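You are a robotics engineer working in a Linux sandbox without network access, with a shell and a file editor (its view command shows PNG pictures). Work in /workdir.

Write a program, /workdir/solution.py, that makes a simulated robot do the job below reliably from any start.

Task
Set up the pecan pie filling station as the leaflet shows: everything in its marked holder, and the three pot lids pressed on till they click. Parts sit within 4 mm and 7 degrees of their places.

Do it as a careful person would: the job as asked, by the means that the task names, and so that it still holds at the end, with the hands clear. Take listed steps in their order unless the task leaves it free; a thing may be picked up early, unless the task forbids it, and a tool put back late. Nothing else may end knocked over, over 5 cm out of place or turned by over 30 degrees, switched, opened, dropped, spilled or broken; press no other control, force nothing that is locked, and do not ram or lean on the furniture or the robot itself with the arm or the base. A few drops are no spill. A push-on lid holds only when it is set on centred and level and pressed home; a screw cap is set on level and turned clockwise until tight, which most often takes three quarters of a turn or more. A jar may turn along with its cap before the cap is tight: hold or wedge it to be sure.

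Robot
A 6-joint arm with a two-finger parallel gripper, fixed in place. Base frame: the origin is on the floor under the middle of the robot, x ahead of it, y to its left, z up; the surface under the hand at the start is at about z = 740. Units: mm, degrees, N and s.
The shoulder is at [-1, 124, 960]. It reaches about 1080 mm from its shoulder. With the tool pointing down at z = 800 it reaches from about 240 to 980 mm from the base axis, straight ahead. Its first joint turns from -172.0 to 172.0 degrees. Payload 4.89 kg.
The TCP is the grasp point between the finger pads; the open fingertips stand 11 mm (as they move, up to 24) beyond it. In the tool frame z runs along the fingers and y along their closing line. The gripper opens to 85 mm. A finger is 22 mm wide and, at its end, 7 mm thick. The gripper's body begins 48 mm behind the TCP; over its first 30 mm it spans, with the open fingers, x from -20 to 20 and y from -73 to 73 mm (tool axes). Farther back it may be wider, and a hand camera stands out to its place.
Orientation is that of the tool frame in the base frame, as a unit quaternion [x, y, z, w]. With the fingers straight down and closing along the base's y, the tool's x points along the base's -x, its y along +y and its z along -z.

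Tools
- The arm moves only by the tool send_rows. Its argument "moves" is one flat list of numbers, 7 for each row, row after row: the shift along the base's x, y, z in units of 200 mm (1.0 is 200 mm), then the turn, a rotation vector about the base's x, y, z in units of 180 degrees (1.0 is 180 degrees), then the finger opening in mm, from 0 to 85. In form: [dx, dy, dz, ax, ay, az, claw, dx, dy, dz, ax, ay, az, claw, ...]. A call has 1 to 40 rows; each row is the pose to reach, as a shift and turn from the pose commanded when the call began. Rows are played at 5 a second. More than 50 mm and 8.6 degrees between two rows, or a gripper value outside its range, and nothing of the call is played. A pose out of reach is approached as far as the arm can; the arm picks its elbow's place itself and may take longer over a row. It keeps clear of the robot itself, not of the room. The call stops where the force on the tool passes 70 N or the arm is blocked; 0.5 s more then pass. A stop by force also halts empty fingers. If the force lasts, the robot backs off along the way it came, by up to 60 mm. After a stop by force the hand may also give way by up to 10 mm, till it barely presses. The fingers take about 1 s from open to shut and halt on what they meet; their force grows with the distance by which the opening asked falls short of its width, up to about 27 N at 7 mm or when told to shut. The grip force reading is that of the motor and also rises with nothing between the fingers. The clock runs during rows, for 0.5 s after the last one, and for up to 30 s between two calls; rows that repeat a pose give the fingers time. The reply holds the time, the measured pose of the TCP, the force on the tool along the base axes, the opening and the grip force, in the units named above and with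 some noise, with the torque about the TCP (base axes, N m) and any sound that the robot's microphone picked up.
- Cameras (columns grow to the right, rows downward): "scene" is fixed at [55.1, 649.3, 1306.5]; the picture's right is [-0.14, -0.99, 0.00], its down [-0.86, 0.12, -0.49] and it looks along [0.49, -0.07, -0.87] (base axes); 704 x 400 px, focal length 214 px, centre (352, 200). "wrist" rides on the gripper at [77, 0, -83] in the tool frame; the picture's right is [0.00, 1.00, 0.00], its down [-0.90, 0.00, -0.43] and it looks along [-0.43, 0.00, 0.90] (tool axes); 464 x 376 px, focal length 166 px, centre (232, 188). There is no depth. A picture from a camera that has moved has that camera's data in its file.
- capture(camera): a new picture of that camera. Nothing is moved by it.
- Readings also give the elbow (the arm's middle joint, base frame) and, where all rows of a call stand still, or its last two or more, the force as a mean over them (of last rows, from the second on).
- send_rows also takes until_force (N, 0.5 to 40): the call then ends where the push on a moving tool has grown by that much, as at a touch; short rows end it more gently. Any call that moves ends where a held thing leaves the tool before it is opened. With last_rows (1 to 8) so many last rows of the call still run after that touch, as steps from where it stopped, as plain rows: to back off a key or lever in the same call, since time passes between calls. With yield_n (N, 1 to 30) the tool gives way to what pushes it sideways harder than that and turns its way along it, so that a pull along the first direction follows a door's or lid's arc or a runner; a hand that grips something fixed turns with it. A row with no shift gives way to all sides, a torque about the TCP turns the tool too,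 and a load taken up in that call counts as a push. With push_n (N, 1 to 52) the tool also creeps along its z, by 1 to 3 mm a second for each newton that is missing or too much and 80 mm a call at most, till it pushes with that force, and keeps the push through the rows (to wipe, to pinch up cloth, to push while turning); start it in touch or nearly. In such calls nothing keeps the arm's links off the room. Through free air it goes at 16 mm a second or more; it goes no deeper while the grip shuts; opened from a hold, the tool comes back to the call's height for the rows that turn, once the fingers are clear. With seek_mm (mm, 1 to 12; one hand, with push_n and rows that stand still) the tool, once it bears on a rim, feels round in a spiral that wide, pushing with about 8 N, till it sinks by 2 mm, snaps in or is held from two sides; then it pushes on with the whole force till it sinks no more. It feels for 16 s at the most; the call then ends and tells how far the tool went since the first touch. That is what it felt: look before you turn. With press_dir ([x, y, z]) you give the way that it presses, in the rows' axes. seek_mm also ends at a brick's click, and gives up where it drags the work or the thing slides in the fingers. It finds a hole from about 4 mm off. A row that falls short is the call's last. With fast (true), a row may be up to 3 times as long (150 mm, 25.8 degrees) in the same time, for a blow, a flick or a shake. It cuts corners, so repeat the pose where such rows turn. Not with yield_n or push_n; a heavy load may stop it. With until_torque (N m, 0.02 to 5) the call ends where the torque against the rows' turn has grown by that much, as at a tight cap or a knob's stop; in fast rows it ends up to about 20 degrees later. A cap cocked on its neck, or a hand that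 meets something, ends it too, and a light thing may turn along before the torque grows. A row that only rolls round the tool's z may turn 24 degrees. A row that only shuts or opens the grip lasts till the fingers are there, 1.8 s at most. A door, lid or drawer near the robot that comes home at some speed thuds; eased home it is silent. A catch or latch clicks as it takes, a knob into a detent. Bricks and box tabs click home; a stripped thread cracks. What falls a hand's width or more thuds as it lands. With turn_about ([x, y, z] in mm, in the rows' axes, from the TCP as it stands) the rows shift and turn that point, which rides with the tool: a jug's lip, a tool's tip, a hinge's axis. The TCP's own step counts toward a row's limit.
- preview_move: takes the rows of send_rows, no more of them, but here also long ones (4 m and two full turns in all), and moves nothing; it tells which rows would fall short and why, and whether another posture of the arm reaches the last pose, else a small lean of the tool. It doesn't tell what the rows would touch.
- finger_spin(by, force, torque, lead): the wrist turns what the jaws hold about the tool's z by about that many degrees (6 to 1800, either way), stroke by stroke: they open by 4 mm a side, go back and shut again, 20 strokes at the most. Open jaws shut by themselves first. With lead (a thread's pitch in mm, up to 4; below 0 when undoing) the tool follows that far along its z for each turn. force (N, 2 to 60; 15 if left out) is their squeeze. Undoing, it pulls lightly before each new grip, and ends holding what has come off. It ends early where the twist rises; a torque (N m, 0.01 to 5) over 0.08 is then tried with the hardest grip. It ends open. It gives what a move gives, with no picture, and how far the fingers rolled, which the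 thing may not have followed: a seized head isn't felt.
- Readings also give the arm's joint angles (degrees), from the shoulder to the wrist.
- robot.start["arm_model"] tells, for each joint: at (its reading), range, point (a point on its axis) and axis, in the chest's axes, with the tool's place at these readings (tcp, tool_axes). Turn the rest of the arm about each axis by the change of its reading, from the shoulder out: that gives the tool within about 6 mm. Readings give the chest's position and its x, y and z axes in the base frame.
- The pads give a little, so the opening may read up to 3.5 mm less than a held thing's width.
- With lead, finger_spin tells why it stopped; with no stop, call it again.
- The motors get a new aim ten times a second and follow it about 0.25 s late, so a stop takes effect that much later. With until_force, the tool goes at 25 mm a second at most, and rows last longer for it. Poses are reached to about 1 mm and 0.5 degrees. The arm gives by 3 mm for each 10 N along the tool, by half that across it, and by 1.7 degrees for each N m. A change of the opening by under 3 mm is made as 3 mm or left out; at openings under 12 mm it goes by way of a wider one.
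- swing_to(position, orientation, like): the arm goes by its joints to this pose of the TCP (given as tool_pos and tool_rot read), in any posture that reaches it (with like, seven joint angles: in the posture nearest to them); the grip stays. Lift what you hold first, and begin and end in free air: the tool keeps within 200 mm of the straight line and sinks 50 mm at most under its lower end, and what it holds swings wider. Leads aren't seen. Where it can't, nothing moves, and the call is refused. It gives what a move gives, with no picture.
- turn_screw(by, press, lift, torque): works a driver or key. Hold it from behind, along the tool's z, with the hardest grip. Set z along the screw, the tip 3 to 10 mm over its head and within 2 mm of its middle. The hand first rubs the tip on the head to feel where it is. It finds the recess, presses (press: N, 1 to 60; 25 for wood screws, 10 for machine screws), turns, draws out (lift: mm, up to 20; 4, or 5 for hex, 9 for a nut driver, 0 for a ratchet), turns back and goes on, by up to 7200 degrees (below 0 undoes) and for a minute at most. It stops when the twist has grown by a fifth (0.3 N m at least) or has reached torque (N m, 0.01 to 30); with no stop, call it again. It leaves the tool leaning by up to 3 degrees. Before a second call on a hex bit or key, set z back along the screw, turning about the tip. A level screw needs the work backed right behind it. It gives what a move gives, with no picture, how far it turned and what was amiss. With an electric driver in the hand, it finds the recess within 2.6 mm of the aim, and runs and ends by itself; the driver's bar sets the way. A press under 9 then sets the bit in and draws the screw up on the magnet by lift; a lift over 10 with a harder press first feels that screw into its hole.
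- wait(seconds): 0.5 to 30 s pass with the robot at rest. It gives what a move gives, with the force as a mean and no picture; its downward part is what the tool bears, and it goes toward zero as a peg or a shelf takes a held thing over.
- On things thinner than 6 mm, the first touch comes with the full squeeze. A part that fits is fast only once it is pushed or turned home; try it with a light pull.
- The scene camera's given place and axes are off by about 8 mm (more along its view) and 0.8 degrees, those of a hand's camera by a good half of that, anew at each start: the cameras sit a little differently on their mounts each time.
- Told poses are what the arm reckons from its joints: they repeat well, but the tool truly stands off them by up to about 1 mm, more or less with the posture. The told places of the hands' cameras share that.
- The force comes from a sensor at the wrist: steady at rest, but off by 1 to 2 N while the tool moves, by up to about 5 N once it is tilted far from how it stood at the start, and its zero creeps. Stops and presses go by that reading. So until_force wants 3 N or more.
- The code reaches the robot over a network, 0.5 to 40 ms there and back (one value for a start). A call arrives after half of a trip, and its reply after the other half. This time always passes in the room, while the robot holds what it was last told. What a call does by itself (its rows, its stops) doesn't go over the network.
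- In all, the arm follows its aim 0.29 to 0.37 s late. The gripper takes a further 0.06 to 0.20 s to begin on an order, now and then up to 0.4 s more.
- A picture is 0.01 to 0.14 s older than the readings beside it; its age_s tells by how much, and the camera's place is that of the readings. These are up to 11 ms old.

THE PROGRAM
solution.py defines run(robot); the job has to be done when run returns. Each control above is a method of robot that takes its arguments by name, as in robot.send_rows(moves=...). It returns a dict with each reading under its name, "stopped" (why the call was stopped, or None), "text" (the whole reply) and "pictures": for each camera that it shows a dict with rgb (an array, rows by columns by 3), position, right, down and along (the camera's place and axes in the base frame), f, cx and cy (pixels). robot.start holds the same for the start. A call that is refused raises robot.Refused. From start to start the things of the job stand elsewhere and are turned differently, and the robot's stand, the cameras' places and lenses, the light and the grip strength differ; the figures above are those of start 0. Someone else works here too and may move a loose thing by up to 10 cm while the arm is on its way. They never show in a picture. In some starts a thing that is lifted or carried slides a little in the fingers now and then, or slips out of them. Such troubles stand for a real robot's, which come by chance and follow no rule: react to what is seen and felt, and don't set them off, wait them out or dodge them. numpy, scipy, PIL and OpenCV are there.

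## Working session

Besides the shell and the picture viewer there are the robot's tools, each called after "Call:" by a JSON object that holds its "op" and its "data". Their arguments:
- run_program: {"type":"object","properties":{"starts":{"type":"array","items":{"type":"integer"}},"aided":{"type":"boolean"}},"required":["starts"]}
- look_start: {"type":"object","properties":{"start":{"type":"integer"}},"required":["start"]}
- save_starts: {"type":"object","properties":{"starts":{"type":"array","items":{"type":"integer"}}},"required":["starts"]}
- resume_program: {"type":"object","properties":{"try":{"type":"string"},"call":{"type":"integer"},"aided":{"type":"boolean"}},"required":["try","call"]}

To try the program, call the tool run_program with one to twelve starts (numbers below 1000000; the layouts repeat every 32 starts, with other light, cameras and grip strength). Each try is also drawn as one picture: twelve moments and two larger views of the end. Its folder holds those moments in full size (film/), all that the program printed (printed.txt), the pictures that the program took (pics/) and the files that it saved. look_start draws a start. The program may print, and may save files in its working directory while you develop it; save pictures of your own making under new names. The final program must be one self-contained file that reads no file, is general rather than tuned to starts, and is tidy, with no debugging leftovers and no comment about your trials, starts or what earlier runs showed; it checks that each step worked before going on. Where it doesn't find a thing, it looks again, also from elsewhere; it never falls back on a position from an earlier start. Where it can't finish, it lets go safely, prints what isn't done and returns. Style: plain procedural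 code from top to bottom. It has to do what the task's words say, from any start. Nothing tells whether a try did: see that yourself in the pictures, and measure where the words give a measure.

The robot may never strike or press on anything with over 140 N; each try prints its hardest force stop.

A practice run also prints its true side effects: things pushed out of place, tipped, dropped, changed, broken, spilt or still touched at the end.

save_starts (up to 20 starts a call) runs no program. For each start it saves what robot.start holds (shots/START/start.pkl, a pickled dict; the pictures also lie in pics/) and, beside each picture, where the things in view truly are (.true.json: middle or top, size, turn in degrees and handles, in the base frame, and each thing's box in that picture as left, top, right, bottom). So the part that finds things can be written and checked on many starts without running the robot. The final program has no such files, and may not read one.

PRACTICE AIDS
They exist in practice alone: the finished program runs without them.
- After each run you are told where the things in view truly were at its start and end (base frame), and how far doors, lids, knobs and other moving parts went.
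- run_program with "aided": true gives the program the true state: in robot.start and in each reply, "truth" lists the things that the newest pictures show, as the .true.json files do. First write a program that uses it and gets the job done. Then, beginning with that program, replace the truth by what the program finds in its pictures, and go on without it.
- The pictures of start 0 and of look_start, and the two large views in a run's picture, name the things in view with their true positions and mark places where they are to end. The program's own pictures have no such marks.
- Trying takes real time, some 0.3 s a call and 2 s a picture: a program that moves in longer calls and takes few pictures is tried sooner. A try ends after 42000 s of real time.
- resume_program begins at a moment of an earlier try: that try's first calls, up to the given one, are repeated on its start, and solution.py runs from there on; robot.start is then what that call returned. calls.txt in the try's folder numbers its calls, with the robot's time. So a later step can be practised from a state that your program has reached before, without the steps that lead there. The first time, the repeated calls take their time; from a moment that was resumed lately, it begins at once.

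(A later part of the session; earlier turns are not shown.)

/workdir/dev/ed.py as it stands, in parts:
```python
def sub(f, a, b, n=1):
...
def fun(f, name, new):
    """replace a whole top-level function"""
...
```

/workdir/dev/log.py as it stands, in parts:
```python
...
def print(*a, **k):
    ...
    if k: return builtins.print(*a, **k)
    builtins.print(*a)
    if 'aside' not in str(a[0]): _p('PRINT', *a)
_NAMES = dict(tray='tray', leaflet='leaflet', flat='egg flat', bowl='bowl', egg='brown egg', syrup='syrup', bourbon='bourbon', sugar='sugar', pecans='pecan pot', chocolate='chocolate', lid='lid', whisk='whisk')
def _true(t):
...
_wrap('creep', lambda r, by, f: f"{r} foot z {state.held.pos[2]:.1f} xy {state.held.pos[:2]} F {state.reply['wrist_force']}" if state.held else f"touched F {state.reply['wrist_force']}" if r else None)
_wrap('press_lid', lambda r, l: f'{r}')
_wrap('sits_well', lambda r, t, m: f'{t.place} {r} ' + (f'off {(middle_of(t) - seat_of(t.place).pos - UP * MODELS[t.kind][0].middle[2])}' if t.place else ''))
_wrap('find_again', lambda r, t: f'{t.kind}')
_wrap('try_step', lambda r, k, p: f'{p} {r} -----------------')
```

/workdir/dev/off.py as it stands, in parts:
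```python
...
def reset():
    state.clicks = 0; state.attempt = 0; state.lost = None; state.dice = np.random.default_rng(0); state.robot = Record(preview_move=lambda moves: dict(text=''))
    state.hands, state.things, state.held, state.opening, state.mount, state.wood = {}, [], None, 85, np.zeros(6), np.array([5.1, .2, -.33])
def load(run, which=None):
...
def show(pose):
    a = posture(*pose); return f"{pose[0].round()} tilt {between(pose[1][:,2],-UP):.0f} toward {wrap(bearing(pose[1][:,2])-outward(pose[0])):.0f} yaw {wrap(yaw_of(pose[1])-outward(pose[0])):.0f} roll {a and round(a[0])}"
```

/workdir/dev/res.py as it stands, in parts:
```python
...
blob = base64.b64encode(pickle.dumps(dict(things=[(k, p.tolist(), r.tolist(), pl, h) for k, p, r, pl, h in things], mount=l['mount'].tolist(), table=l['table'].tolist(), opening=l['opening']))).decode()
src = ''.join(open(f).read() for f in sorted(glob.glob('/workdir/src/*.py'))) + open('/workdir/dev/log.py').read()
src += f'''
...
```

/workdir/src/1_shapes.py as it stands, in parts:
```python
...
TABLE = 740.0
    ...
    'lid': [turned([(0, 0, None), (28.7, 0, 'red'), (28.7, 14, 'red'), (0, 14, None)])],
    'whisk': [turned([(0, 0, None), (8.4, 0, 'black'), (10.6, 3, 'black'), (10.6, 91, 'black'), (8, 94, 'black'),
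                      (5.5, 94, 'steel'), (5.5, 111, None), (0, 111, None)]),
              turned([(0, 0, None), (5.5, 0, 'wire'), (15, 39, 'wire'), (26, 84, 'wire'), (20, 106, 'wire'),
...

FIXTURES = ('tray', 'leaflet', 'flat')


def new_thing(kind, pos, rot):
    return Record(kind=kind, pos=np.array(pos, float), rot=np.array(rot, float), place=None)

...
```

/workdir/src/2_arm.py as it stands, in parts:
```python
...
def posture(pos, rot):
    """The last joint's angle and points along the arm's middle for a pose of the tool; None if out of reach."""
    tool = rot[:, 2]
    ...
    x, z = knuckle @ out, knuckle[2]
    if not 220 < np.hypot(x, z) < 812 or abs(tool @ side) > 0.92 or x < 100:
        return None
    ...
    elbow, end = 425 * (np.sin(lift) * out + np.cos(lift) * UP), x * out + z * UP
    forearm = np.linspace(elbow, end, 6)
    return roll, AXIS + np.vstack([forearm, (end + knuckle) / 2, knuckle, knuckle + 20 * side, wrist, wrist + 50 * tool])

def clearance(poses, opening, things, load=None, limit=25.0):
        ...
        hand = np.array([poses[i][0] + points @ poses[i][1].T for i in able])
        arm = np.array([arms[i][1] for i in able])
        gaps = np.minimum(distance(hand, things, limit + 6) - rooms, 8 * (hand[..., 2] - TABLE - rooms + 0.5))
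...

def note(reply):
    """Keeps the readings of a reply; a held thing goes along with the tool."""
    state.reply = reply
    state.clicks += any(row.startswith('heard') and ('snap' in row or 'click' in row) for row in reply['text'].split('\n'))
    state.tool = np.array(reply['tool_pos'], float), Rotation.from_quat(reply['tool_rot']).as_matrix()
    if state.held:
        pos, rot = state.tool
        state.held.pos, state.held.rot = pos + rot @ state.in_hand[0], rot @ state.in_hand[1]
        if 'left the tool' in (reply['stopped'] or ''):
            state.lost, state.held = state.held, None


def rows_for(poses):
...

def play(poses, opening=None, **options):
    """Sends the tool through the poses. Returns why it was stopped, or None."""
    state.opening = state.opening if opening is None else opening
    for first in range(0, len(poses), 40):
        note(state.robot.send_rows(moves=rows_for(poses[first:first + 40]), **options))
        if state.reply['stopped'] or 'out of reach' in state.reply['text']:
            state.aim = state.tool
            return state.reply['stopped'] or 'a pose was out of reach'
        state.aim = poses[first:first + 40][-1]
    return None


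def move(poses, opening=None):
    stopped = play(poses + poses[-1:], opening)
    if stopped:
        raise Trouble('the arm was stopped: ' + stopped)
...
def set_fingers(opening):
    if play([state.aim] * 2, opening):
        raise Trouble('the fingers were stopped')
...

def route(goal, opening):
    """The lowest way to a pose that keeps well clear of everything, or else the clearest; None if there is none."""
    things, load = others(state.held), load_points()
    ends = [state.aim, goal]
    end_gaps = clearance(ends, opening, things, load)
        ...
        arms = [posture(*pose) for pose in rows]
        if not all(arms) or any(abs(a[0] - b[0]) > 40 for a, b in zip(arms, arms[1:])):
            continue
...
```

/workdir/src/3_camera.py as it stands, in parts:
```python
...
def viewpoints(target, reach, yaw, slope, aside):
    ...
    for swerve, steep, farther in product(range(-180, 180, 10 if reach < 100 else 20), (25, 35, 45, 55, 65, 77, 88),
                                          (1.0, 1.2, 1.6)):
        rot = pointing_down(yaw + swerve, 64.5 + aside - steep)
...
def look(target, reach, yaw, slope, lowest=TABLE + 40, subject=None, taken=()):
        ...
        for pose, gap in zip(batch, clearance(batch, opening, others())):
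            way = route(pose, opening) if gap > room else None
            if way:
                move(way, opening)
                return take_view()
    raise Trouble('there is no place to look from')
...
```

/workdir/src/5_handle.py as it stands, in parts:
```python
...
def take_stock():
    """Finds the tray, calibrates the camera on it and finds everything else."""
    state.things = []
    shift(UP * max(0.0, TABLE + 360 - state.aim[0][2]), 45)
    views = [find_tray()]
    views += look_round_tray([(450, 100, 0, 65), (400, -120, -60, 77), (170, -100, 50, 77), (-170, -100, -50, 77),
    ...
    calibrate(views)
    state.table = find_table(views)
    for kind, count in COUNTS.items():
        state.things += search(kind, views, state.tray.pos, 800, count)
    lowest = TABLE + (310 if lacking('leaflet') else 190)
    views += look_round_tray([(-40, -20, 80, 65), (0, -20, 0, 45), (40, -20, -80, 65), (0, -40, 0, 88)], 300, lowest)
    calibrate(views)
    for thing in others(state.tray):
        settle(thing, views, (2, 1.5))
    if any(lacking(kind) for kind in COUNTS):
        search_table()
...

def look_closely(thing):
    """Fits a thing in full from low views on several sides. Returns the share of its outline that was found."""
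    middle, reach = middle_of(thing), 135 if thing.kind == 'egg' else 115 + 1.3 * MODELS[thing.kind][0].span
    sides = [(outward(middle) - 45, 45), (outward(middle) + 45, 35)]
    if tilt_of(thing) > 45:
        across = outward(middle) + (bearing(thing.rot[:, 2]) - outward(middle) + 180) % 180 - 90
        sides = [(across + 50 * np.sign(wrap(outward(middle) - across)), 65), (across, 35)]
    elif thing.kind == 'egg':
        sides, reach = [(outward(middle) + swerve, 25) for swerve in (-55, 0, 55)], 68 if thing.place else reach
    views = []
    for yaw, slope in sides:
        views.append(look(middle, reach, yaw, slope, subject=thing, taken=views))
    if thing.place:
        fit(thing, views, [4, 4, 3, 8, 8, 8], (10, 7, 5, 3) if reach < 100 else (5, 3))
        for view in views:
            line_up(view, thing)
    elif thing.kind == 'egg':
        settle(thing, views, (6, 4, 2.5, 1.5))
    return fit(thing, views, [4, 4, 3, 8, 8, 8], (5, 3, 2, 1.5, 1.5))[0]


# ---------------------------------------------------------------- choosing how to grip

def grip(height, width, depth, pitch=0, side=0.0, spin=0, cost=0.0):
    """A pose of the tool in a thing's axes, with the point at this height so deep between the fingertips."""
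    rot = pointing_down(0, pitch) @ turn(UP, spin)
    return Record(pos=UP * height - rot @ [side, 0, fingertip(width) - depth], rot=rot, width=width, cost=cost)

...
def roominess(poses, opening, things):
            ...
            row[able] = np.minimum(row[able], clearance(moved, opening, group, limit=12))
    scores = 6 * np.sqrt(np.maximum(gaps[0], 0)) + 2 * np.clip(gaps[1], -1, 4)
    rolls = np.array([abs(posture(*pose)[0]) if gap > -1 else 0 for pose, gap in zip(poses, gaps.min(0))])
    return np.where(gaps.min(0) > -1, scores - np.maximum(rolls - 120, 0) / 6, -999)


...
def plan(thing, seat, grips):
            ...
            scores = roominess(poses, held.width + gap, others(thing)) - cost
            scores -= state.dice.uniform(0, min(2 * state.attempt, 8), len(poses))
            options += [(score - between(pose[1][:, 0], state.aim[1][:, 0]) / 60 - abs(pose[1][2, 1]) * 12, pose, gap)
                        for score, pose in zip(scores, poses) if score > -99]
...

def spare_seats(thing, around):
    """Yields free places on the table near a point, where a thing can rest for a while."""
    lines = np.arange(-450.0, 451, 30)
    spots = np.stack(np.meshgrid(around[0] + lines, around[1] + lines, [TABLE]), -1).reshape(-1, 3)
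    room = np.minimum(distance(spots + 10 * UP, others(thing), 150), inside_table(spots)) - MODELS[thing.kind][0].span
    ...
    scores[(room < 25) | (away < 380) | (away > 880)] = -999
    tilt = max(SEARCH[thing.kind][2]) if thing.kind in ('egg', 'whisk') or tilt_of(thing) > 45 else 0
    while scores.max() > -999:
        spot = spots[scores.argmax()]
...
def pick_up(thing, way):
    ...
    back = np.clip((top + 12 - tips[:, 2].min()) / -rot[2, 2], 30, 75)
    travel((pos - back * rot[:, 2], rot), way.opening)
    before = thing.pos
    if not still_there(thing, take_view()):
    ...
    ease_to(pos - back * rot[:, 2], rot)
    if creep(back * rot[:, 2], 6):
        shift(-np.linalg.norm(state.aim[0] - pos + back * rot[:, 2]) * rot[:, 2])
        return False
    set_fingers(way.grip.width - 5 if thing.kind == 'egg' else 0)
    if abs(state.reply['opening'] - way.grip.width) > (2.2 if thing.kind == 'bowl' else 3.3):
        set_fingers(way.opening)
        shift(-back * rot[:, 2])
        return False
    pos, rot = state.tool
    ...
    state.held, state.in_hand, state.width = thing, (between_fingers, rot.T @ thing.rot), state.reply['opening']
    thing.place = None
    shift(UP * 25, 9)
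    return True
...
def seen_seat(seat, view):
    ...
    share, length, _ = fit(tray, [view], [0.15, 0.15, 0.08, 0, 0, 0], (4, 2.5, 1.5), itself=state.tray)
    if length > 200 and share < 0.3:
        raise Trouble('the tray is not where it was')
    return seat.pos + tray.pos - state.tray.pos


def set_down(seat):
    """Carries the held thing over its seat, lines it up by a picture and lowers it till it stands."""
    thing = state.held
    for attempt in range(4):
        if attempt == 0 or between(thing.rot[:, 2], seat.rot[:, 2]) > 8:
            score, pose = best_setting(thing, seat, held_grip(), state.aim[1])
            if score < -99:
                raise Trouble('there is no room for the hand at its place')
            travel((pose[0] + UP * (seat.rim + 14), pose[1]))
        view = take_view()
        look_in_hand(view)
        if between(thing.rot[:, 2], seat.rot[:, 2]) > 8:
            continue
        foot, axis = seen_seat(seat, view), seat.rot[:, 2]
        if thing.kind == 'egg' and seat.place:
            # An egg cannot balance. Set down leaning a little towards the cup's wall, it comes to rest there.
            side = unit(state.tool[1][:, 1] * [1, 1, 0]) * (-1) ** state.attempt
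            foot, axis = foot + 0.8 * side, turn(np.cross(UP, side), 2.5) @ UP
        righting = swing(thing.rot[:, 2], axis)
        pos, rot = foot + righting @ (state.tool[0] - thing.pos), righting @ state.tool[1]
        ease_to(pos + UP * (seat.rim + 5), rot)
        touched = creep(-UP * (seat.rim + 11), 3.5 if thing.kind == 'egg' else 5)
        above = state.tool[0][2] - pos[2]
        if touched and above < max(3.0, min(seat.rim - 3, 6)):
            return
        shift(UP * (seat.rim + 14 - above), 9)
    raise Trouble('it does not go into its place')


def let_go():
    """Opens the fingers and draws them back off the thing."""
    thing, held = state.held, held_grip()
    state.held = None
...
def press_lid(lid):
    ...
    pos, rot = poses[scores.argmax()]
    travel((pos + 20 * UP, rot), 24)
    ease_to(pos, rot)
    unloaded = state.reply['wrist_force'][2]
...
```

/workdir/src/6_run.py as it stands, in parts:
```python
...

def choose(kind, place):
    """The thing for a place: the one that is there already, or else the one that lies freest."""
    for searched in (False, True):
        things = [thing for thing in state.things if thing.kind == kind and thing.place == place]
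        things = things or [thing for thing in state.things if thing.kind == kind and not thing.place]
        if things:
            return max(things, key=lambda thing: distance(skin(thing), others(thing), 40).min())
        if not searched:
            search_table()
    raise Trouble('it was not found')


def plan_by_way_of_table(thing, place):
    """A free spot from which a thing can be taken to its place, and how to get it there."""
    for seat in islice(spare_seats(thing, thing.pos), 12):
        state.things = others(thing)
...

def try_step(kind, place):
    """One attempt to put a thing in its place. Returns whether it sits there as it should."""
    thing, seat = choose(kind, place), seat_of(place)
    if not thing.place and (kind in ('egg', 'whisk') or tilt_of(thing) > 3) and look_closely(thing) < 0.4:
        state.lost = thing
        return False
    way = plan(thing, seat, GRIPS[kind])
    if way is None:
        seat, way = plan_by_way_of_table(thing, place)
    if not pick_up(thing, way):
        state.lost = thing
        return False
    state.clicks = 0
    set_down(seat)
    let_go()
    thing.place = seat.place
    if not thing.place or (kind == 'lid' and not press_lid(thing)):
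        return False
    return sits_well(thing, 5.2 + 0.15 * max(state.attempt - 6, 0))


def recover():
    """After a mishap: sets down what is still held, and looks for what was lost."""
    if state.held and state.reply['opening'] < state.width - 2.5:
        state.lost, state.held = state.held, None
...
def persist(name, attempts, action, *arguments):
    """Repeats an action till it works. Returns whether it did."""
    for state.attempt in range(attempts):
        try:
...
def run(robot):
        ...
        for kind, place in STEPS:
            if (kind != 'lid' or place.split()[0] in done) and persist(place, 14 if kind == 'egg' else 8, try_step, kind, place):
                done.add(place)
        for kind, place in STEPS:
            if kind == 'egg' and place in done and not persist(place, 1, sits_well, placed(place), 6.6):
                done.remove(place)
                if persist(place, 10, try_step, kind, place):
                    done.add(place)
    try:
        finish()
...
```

View /workdir/view/a.png

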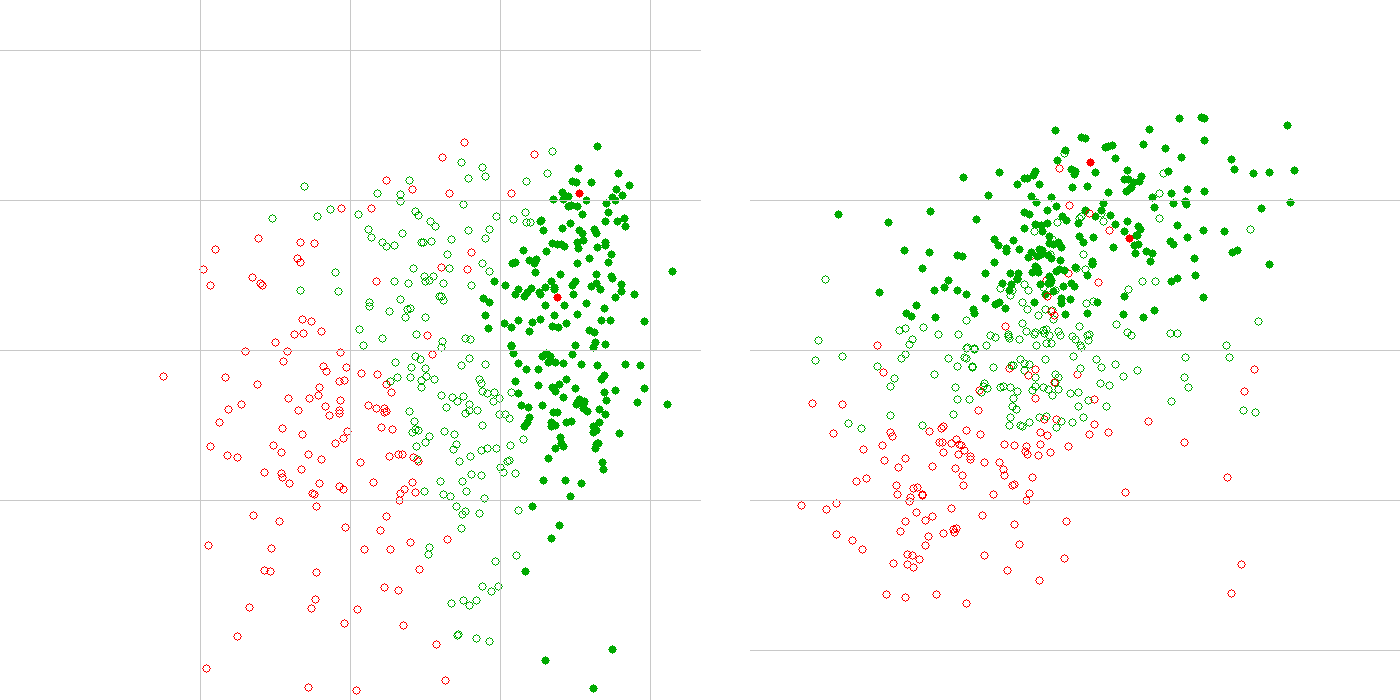

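```bash
cd /workdir; cat > /tmp/a.py <<'E'
exec(open('/workdir/dev/off.py').read())
from scipy.optimize import minimize
S=[]
for run in ('020_start56','020_start33','020_start38','020_start36','020_start41','020_start47','020_start51'):
    L=pickle.load(open(f'runs/{run}/log.pkl','rb')); idx=[i for i,l in enumerate(L) if l['tag']=='look<look_closely' and l['opening']>80 and any(t[3]=='whisk' for t in l['things'])][:2]
    V=load('runs/'+run,idx); vs=[V[i] for i in idx]; restore(vs[0]); state.tray=state.things[0]
    for v in vs: line_up(v,placed('whisk'))
    S.append(vs)
W=MODELS['whisk'][1]
def model(r1,z1,r2,z2,r3): MODELS['whisk']=[turned([(0,0,None),(8.4,0,'black'),(r1,3,'black'),(r1,z1,'steel'),(r2,z2,'steel'),(r3,z2+3,None),(0,z2+3,None)]),W]
def f(a,ims=None):
    model(*a); out=[]
    for vs in S:
        restore(vs[0]); state.tray=state.things[0]; w=placed('whisk'); w.pos=seat_of('whisk').pos-.5*UP; w.rot=np.eye(3)
        r=fit(w,vs,[.5,.5,0,0,0,0],(3,2,1.5)); out.append(r[2]+.5*(1-r[0]))
        if ims is not None:
            ims+=[draw(v,[w],4,600)[:,150:450] for v in vs]; r=fit(w,vs,[4,4,3,8,8,8],(5,3,2,1.5,1.5)); print(np.round(r,2),w.pos-seat_of('whisk').pos,tilt_of(w))
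    return np.mean(out)
x0=np.array([10.4,92,10,106,7.])
r=minimize(f,x0,method='Nelder-Mead',options=dict(initial_simplex=x0+np.vstack([[0]*5,np.diag([.4,2,.6,2,1.5])]),maxfev=90)); ims=[]; print(r.x,f(x0),f(r.x,ims)); sheet(ims[:6],6)
E
python3 /tmp/a.py
```

```text
[  0.76 157.44   0.38] [ 0.86 -0.54 -0.47] 0.11244067227395801
[  0.78 150.38   0.32] [ 0.3  -0.17 -0.46] 0.22974312836327065
[  0.76 157.72   0.35] [ 1.97 -1.7  -0.71] 1.22852211220554
[  0.76 156.68   0.28] [0.56 0.07 0.06] 0.33227072475646696
[  0.79 156.52   0.29] [-0.39  0.66  0.05] 0.7574898375469276
[  0.77 164.14   0.33] [-0.36  0.2   1.09] 0.38451508715187027
[  0.78 155.79   0.31] [-1.15 -0.3   1.79] 0.6392879110355907
[ 10.56  92.98   9.99 107.43   7.24] 0.5313101827033193 0.4303429281976345
```

View /workdir/view/a.png

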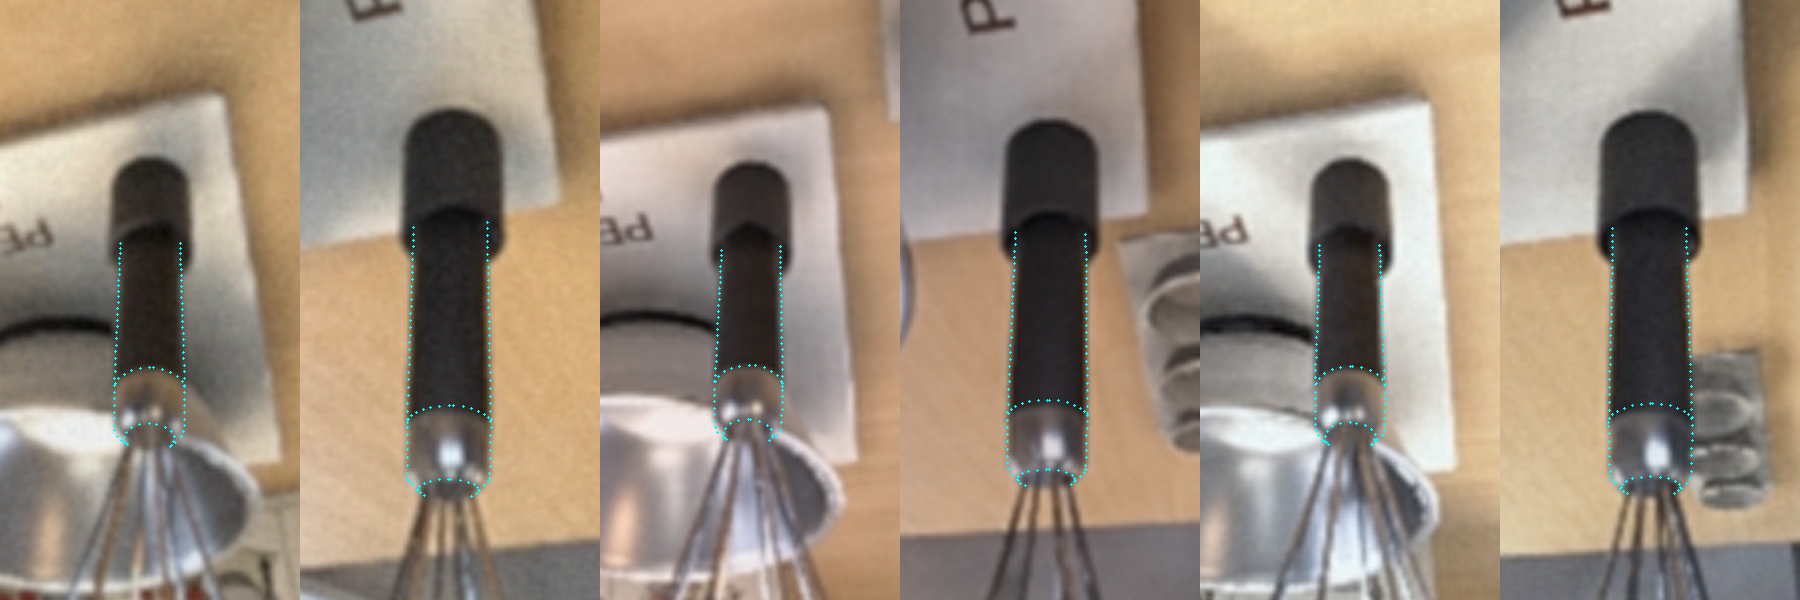

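```bash
cd /workdir; python3 - <<'E'
exec(open('dev/ed.py').read())
sub('src/1_shapes.py',"""(10.6, 3, 'black'), (10.6, 91, 'black'), (8, 94, 'black'),
                      (5.5, 94, 'steel'), (5.5, 111, None), (0, 111, None)]),""","""(10.6, 3, 'black'), (10.6, 93, 'mirror'),
                      (10, 107.4, 'mirror'), (7.2, 110.4, None), (0, 110.4, None)]),""")
sub('src/1_shapes.py',"    return Record(kind=kind, pos=np.array(pos, float), rot=np.array(rot, float), place=None)","    return Record(kind=kind, pos=np.array(pos, float), rot=np.array(rot, float), place=None, measured=False)")
# arm
sub('src/2_arm.py','''    """The last joint's angle and points along the arm's middle for a pose of the tool; None if out of reach."""''','''    """The last joint's angle, the nearness to the arm's limits and points along the arm; None if out of reach."""''')
sub('src/2_arm.py',"if not 220 < np.hypot(x, z) < 812 or abs(tool @ side) > 0.92 or x < 100:","if x < 168 or np.hypot(x, z) > 812 or abs(tool @ side) > 0.92:")
sub('src/2_arm.py',"""    forearm = np.linspace(elbow, end, 6)
    return roll, AXIS + np.vstack([forearm, (end + knuckle) / 2, knuckle, knuckle + 20 * side, wrist, wrist + 50 * tool])""","""    points = [*np.linspace(elbow, end, 6), (end + knuckle) / 2, knuckle, knuckle + 20 * side, wrist, wrist + 50 * tool]
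    return Record(roll=roll, strain=max(abs(roll) - 120, 210 - x, 0) / 6, points=AXIS + points)""")
sub('src/2_arm.py',"arm = np.array([arms[i][1] for i in able])","arm = np.array([arms[i].points for i in able])")
sub('src/2_arm.py',"abs(a[0] - b[0]) > 40 for a, b in zip(arms","abs(a.roll - b.roll) > 40 for a, b in zip(arms")
fun('src/2_arm.py','note','''
def note(reply):
    """Keeps the readings of a reply; a held thing goes along with the tool."""
    state.reply = reply
    heard = [row for row in reply['text'].split('\\n') if row.startswith('heard')]
    state.clicks += any('snap' in row or 'click' in row for row in heard)
    state.tool = np.array(reply['tool_pos'], float), Rotation.from_quat(reply['tool_rot']).as_matrix()
    if state.held:
        pos, rot = state.tool
        state.held.pos, state.held.rot = pos + rot @ state.in_hand[0], rot @ state.in_hand[1]
''')
fun('src/2_arm.py','play','''
def play(poses, opening=None, **options):
    """Sends the tool through the poses. Returns why it was stopped, or None."""
    state.opening = state.opening if opening is None else opening
    for first in range(0, len(poses), 40):
        note(state.robot.send_rows(moves=rows_for(poses[first:first + 40]), **options))
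        stopped = state.reply['stopped'] or ('a pose was out of reach' if 'out of reach' in state.reply['text'] else '')
        state.aim = state.tool if stopped else poses[first:first + 40][-1]
        if state.held and ('left the tool' in stopped or state.reply['opening'] < state.opening + 1.2):
            state.lost, state.held = state.held, None
            raise Trouble('it slipped out of the fingers')
        if stopped:
            return stopped
    return None
''')
fun('src/2_arm.py','move','''
def move(poses):
    stopped = play(poses + poses[-1:])
    if stopped:
        raise Trouble('the arm was stopped: ' + stopped)
''')
sub('src/2_arm.py',"""    if play([state.aim] * 2, opening):""","""    if opening != state.opening and play([state.aim] * 2, opening):""")
sub('src/2_arm.py',"def route(goal, opening):","def route(goal):")
sub('src/2_arm.py',"    things, load = others(state.held), load_points()\n    ends","    things, load, opening = others(state.held), load_points(), state.reply['opening']\n    ends")
fun('src/2_arm.py','travel','''
def travel(goal):
    poses = route(goal)
    if poses is None:
        state.shunned.append(goal)
        raise Trouble('there is no clear way for the arm')
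    move(poses)
''')
# camera
sub('src/3_camera.py',"""            way = route(pose, opening) if gap > room else None
            if way:
                move(way, opening)
""","""            way = route(pose) if gap > room else None
            if way:
                move(way)
                set_fingers(opening)
""")
sub('src/3_camera.py',"(1.0, 1.2, 1.6)):","(1.0, 1.2, 1.6, 2.0)):")
# handle
fun('src/5_handle.py','look_closely','''
def look_closely(thing):
    """Fits a thing in full from low views on several sides. Returns whether they show it."""
    middle, reach = middle_of(thing), 135 if thing.kind == 'egg' else 115 + 1.3 * MODELS[thing.kind][0].span
    sides = [(outward(middle) - 45, 45), (outward(middle) + 45, 35)]
    if tilt_of(thing) > 45:
        across = outward(middle) + (bearing(thing.rot[:, 2]) - outward(middle) + 180) % 180 - 90
        sides = [(across + 50 * np.sign(wrap(outward(middle) - across)), 65), (across, 35)]
    elif thing.kind == 'egg':
        sides, reach = [(outward(middle) + swerve, 25) for swerve in (-55, 0, 55)], 68 if thing.place else reach
    views = []
    for yaw, slope in sides:
        try:
            views.append(look(middle, reach, yaw, slope, subject=thing, taken=views))
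        except Trouble:
            if len(views) < 2:
                raise
    if thing.place:
        rough_in_holder(thing, views)
        for view in views:
            line_up(view, thing)
    elif thing.kind == 'egg':
        settle(thing, views, (6, 4, 2.5, 1.5))
    share = fit(thing, views, [4, 4, 3, 8, 8, 8], (5, 3, 2, 1.5, 1.5))[0]
    thing.measured = share > (0.65 if thing.kind == 'egg' else 0.35)
    return thing.measured
''')
sub('src/5_handle.py','def look_closely(thing):','''def rough_in_holder(thing, views):
    """Fits a thing in its holder roughly; an egg may lean there any way."""
    trials, seat = [copy_of(thing)], seat_of(thing.place)
    if thing.kind == 'egg':
        for angle, tilt in product(range(0, 360, 60), (7, 20)):
            rot = turn(heading(angle + 90), tilt)
            trials.append(new_thing('egg', seat.pos + 1.8 * heading(angle) + EGG_BALL * (UP - rot[:, 2]), rot))
    shares = [fit(trial, views, [4, 4, 3, 8, 8, 8], (7, 4, 2.5), itself=thing)[0] for trial in trials]
    thing.pos, thing.rot = trials[np.argmax(shares)].pos, trials[np.argmax(shares)].rot


def look_closely(thing):''')
sub('src/1_shapes.py',"FIXTURES = ('tray', 'leaflet', 'flat')\n","FIXTURES = ('tray', 'leaflet', 'flat')\nEGG_BALL = 20.5    # the radius on which a standing egg rolls\n")
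sub('src/5_handle.py',"""    scores = 6 * np.sqrt(np.maximum(gaps[0], 0)) + 2 * np.clip(gaps[1], -1, 4)
    rolls = np.array([abs(posture(*pose)[0]) if gap > -1 else 0 for pose, gap in zip(poses, gaps.min(0))])
    return np.where(gaps.min(0) > -1, scores - np.maximum(rolls - 120, 0) / 6, -999)
""","""    scores = np.where(gaps.min(0) > -1, 6 * np.sqrt(np.maximum(gaps[0], 0)) + 2 * np.clip(gaps[1], -1, 4), -999)
    for i in np.flatnonzero(scores > -999):
        pos, rot = poses[i]
        failed = sum(np.linalg.norm(pos - p) < 90 and np.trace(rot.T @ r) > 2.9 for p, r in state.shunned)
        scores[i] -= posture(pos, rot).strain + 12 * min(failed, 3)
    return scores
""")
sub('src/5_handle.py',"""            scores -= state.dice.uniform(0, min(2 * state.attempt, 8), len(poses))
""","")
sub('src/5_handle.py','''def spare_seats(thing, around):
    """Yields free places on the table near a point, where a thing can rest for a while."""
    lines = np.arange(-450.0, 451, 30)
''','''def spare_seats(thing, tilt):
    """Yields free places on the table near a thing, where it can be set down at this tilt for a while."""
    lines, around = np.arange(-450.0, 451, 30), thing.pos
''')
sub('src/5_handle.py',"""    tilt = max(SEARCH[thing.kind][2]) if thing.kind in ('egg', 'whisk') or tilt_of(thing) > 45 else 0
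""","")
sub('src/5_handle.py',"    travel((pos - back * rot[:, 2], rot), way.opening)\n","    travel((pos - back * rot[:, 2], rot))\n    set_fingers(way.opening)\n")
sub('src/5_handle.py',"""    if creep(back * rot[:, 2], 6):
        shift(""","""    if creep(back * rot[:, 2], 6):
        state.shunned.append(way.pose)
        shift(""")
sub('src/5_handle.py',"""        set_fingers(way.opening)
        shift(-back * rot[:, 2])
""","""        state.shunned.append(way.pose)
        set_fingers(way.opening)
        shift(-back * rot[:, 2])
""")
sub('src/5_handle.py',"    thing.place = None\n    shift(UP * 25, 9)","    thing.place, thing.measured = None, False\n    shift(UP * 25, 9)")
sub('src/5_handle.py',"    travel((pos + 20 * UP, rot), 24)\n","    travel((pos + 20 * UP, rot))\n    set_fingers(24)\n")
sub('src/5_handle.py',"""    if length > 200 and share < 0.3:
""","""    if length > 200 and share < 0.3:
        state.lost = state.tray
""")
fun('src/5_handle.py','set_down','''
def set_down(seat):
    """Carries the held thing over its seat, lines it up by a picture and lowers it till it stands."""
    thing = state.held
    for attempt in range(4):
        if attempt == 0 or between(thing.rot[:, 2], seat.rot[:, 2]) > 8:
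            score, pose = best_setting(thing, seat, held_grip(), state.aim[1])
            if score < -99:
                raise Trouble('there is no room for the hand at its place')
            travel((pose[0] + UP * (seat.rim + 14), pose[1]))
        view = take_view()
        look_in_hand(view)
        if between(thing.rot[:, 2], seat.rot[:, 2]) > 8:
            continue
        foot, axis = seen_seat(seat, view), seat.rot[:, 2]
        standing_egg = thing.kind == 'egg' and seat.place
        if standing_egg:
            # An egg cannot balance: it is set down leaning a little, and comes to rest against the cup's wall.
            side = unit(state.tool[1][:, 1] * [1, 1, 0]) * (-1) ** state.attempt
            foot, axis = foot + 0.2 * side, turn(np.cross(UP, side), 2.5) @ UP
        righting = swing(thing.rot[:, 2], axis)
        pos, rot = foot + righting @ (state.tool[0] - thing.pos), righting @ state.tool[1]
        ease_to(pos + UP * (seat.rim + 5), rot)
        touched = creep(-UP * (seat.rim + 21), 3.5 if thing.kind == 'egg' else 5)
        above = state.tool[0][2] - pos[2]
        if touched and above < max(3.0, min(seat.rim - 3, 6)):
            if standing_egg:
                centre_foot(foot + UP * above, pos + UP * above, rot)
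            return
        shift(UP * (seat.rim + 14 - above), 9)
    raise Trouble('it does not go into its place')
''')
sub('src/5_handle.py','def set_down(seat):','''def centre_foot(foot, pos, rot):
    """The joints go in steps, so an egg is set down again at slightly other angles till its foot is on the spot."""
    for count in range(8):
        if np.hypot(*(state.held.pos - foot)[:2]) < 0.3 + 0.03 * count:
            return
        nudge = turn(heading(100 * count) + UP, 0.6)
        ease_to(foot + nudge @ (pos - foot) + 3 * UP, nudge @ rot)
        creep(-9 * UP, 3.5)


def set_down(seat):''')
sub('src/5_handle.py','''    state.things = []
    shift(UP * max(0.0, TABLE + 360 - state.aim[0][2]), 45)
''','''    kept, state.things, former = [thing for thing in state.things if thing.place], [], state.tray
    move(line(state.aim, lifted(state.aim, max(state.aim[0][2], TABLE + 360))))
''')
sub('src/5_handle.py','''    state.table = find_table(views)
    for kind, count in COUNTS.items():
        state.things += search(kind, views, state.tray.pos, 800, count)
''','''    state.table = find_table(views)
    for thing in kept:
        spin = state.tray.rot @ former.rot.T
        thing.pos, thing.rot = state.tray.pos + spin @ (thing.pos - former.pos), spin @ thing.rot
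    state.things += kept
    for kind in filter(lacking, COUNTS):
        state.things += search(kind, views, state.tray.pos, 800, lacking(kind))
''')
sub('src/5_handle.py','''    for thing in others(state.tray):
        settle(thing, views, (2, 1.5))
''','''    for thing in others(state.tray, *kept):
        settle(thing, views, (2, 1.5))
''')
sub('src/5_handle.py','''"""Finds the tray, calibrates the camera on it and finds everything else."""''','''"""Finds the tray, calibrates the camera on it and finds everything else; what is on the tray goes with it."""''')
# run
fun('src/6_run.py','sits_well','''
def sits_well(thing, slack):
    """Measures a thing in its place from several sides."""
    seat = seat_of(thing.place)
    if not look_closely(thing):
        state.lost = thing
        return False
    off, tilt = middle_of(thing) - seat.pos - UP * MODELS[thing.kind][0].middle[2], tilt_of(thing)
    print(f'{thing.place}: {np.hypot(*off[:2]):.1f} mm aside, {off[2]:.1f} mm high, {tilt:.1f} degrees')
    if thing.kind == 'egg':
        # In time an egg rolls round its cup, and leans the more the farther its foot is from the middle.
        aside = np.hypot(*(thing.pos - seat.pos)[:2])
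        return np.linalg.norm(off) < 3.6 and tilt < 5.6 + 0.9 * slack and aside < 0.55 + 1.5 * slack ** 2
    return np.linalg.norm(off) < 3.6 and tilt < 4
''')
fun('src/6_run.py','choose','''
def choose(kind, place):
    """The thing for a place: the one that is there already, or else the one that lies freest."""
    for searched in (False, True):
        things = [thing for thing in state.things if thing.kind == kind and thing.place in (place, None)]
        there = [thing for thing in things if np.linalg.norm(thing.pos - seat_of(place).pos) < 40]
        if things:
            return max(there or things, key=lambda thing: distance(skin(thing), others(thing), 40).min())
        if not searched:
            search_table()
    raise Trouble('it was not found')
''')
sub('src/6_run.py',"islice(spare_seats(thing, thing.pos), 12)","islice(spare_seats(thing, resting_tilt(thing)), 12)")
sub('src/6_run.py',"def plan_by_way_of_table","""def resting_tilt(thing):
    return max(SEARCH[thing.kind][2]) if thing.kind in ('egg', 'whisk') or tilt_of(thing) > 45 else 0


def plan_by_way_of_table""")
fun('src/6_run.py','try_step','''
def try_step(kind, place):
    """One attempt to put a thing in its place. Returns whether it sits there as it should."""
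    thing, seat = choose(kind, place), seat_of(place)
    slack = np.clip((state.attempt - 3) / 10, 0, 1)
    if thing.place and not thing.measured and kind != 'lid':
        return sits_well(thing, slack)
    if not thing.place and (kind in ('egg', 'whisk') or tilt_of(thing) > 3) and not look_closely(thing):
        state.lost = thing
        return False
    way = plan(thing, seat, GRIPS[kind])
    if way is None:
        seat, way = plan_by_way_of_table(thing, place)
    if not pick_up(thing, way):
        state.lost = thing
        return False
    state.clicks = 0
    set_down(seat)
    let_go()
    thing.place = seat.place
    if not thing.place or (kind == 'lid' and not press_lid(thing)):
        return False
    return sits_well(thing, slack)
''')
fun('src/6_run.py','recover','''
def put_aside():
    """Sets the held thing on a free spot of the table; an egg may be left to roll over there."""
    thing = state.held
    for tilt in (98, 60, 25) if thing.kind == 'egg' else (0, resting_tilt(thing)) if thing.kind != 'whisk' else (86,):
        for seat in islice(spare_seats(thing, tilt), 9):
            if best_setting(thing, seat, held_grip(), state.aim[1])[0] > -99:
                set_down(seat)
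                let_go()
                state.lost = state.lost or thing
                return
    raise Trouble('there is no free spot for what the hand holds')


def recover():
    """After a mishap: sets down what is still held, and looks for what was lost."""
    if state.held:
        put_aside()
    thing, state.lost = state.lost, None
    if thing and thing is state.tray:
        take_stock()
    elif thing:
        find_again(thing)
''')
sub('src/6_run.py',"    for state.attempt in range(attempts):","    state.shunned = []\n    for state.attempt in range(attempts):")
sub('src/6_run.py',"    state.dice = np.random.default_rng(0)\n","    state.tray = None\n")
sub('src/6_run.py',"14 if kind == 'egg' else 8","16 if kind == 'egg' else 8")
sub('src/6_run.py',"""            if kind == 'egg' and place in done and not persist(place, 1, sits_well, placed(place), 6.6):
                done.remove(place)
                if persist(place, 10, try_step, kind, place):
                    done.add(place)
""","""            if kind == 'egg' and place in done and not persist(place, 1, sits_well, placed(place), 1.0):
                if not persist(place, 16, try_step, kind, place):
                    done.remove(place)
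""")
sub('dev/off.py',"state.dice = np.random.default_rng(0);","state.shunned = [];")
sub('dev/off.py',"roll {a and round(a[0])}","roll {a and round(a.roll)}")
sub('dev/log.py',"""_wrap('press_lid'""","""_wrap('centre_foot', lambda r, p, a, b: f'err {(state.held.pos - p)[:2]}')
_wrap('press_lid'""")
sub('dev/log.py',"(f'off {(middle_of(t) - seat_of(t.place).pos - UP * MODELS[t.kind][0].middle[2])}' if","(f'off {(middle_of(t) - seat_of(t.place).pos - UP * MODELS[t.kind][0].middle[2])} foot {np.hypot(*(t.pos - seat_of(t.place).pos)[:2]):.2f}' if")
sub('dev/log.py',"""    builtins.print(*a)
    if 'aside' not in str(a[0]): _p('PRINT', *a)""","""    if 'aside' not in str(a[0]): _p('PRINT', *a)
    if 'done' in str(a[0]): builtins.print(*a)""")
E
dev/mk.sh dev/log.py; cat dev/det.py; python3 dev/det.py runs/020_start{32,33,36,38,41,47,51,56} 2>&1 | tail -30
```

```text
1483 solution.py
"""detection regression: det.py runs..."""
exec(open('/workdir/dev/off.py').read())
def one(run):
    V = load(run, range(7))[:7]; state.tool = V[-1].tool
    state.table = find_table(V[:1]); t0 = time.time()
    state.tray = search('tray', V[:1], np.r_[AXIS[:2], TABLE] + 600 * heading(25), 650)[0]; state.things = [state.tray]
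    calibrate(V); state.table = find_table(V)
    for kind, count in COUNTS.items(): state.things += search(kind, V, state.tray.pos, 800, count)
    T = truth0(run); out = []
    for kind in COUNTS:
        tr = [x for x in T if NAMES[kind] in x['name']]; mine = [t for t in state.things if t.kind == kind]
        if len(mine) < COUNTS[kind]: out.append(f'{kind} MISSING')
        for t in mine:
            m = t.pos + 113.5 * t.rot[:, 2] if kind == 'whisk' else middle_of(t)
            if not tr: out.append(f'{kind}?'); continue
            x = min(tr, key=lambda x: np.linalg.norm((m - x['centre'])[:2])); d = np.linalg.norm((m - x['centre'])[:2])
            if d > (30 if kind == 'leaflet' else 3.5) or t.merit < .28 or (kind == 'egg' and abs(tilt_of(t) - x['tilt']) > 20): out.append(f"{kind} d{d:.0f} m{t.merit:.2f} tilt {tilt_of(t):.0f}/{x['tilt']}")
    return f'{run[5:]} {time.time() - t0:.0f}s ' + '; '.join(out)
from multiprocessing import Pool
with Pool(2) as p:
    for r in p.imap(one, sys.argv[1:]): print(r, flush=True)
020_start32 32s chocolate d1 m0.25 tilt 0/0; whisk d594 m0.30 tilt 86/86; flat d1 m0.26 tilt 0/0
020_start33 25s leaflet?
020_start36 25s leaflet?
020_start38 28s leaflet?; flat d0 m0.23 tilt 0/0
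020_start41 25s egg d2 m0.49 tilt 151/2
020_start47 27s leaflet?
020_start51 25s leaflet?
020_start56 31s lid d3 m0.27 tilt 0/0; lid d1 m0.27 tilt 0/0; flat d1 m0.27 tilt 0/0
```

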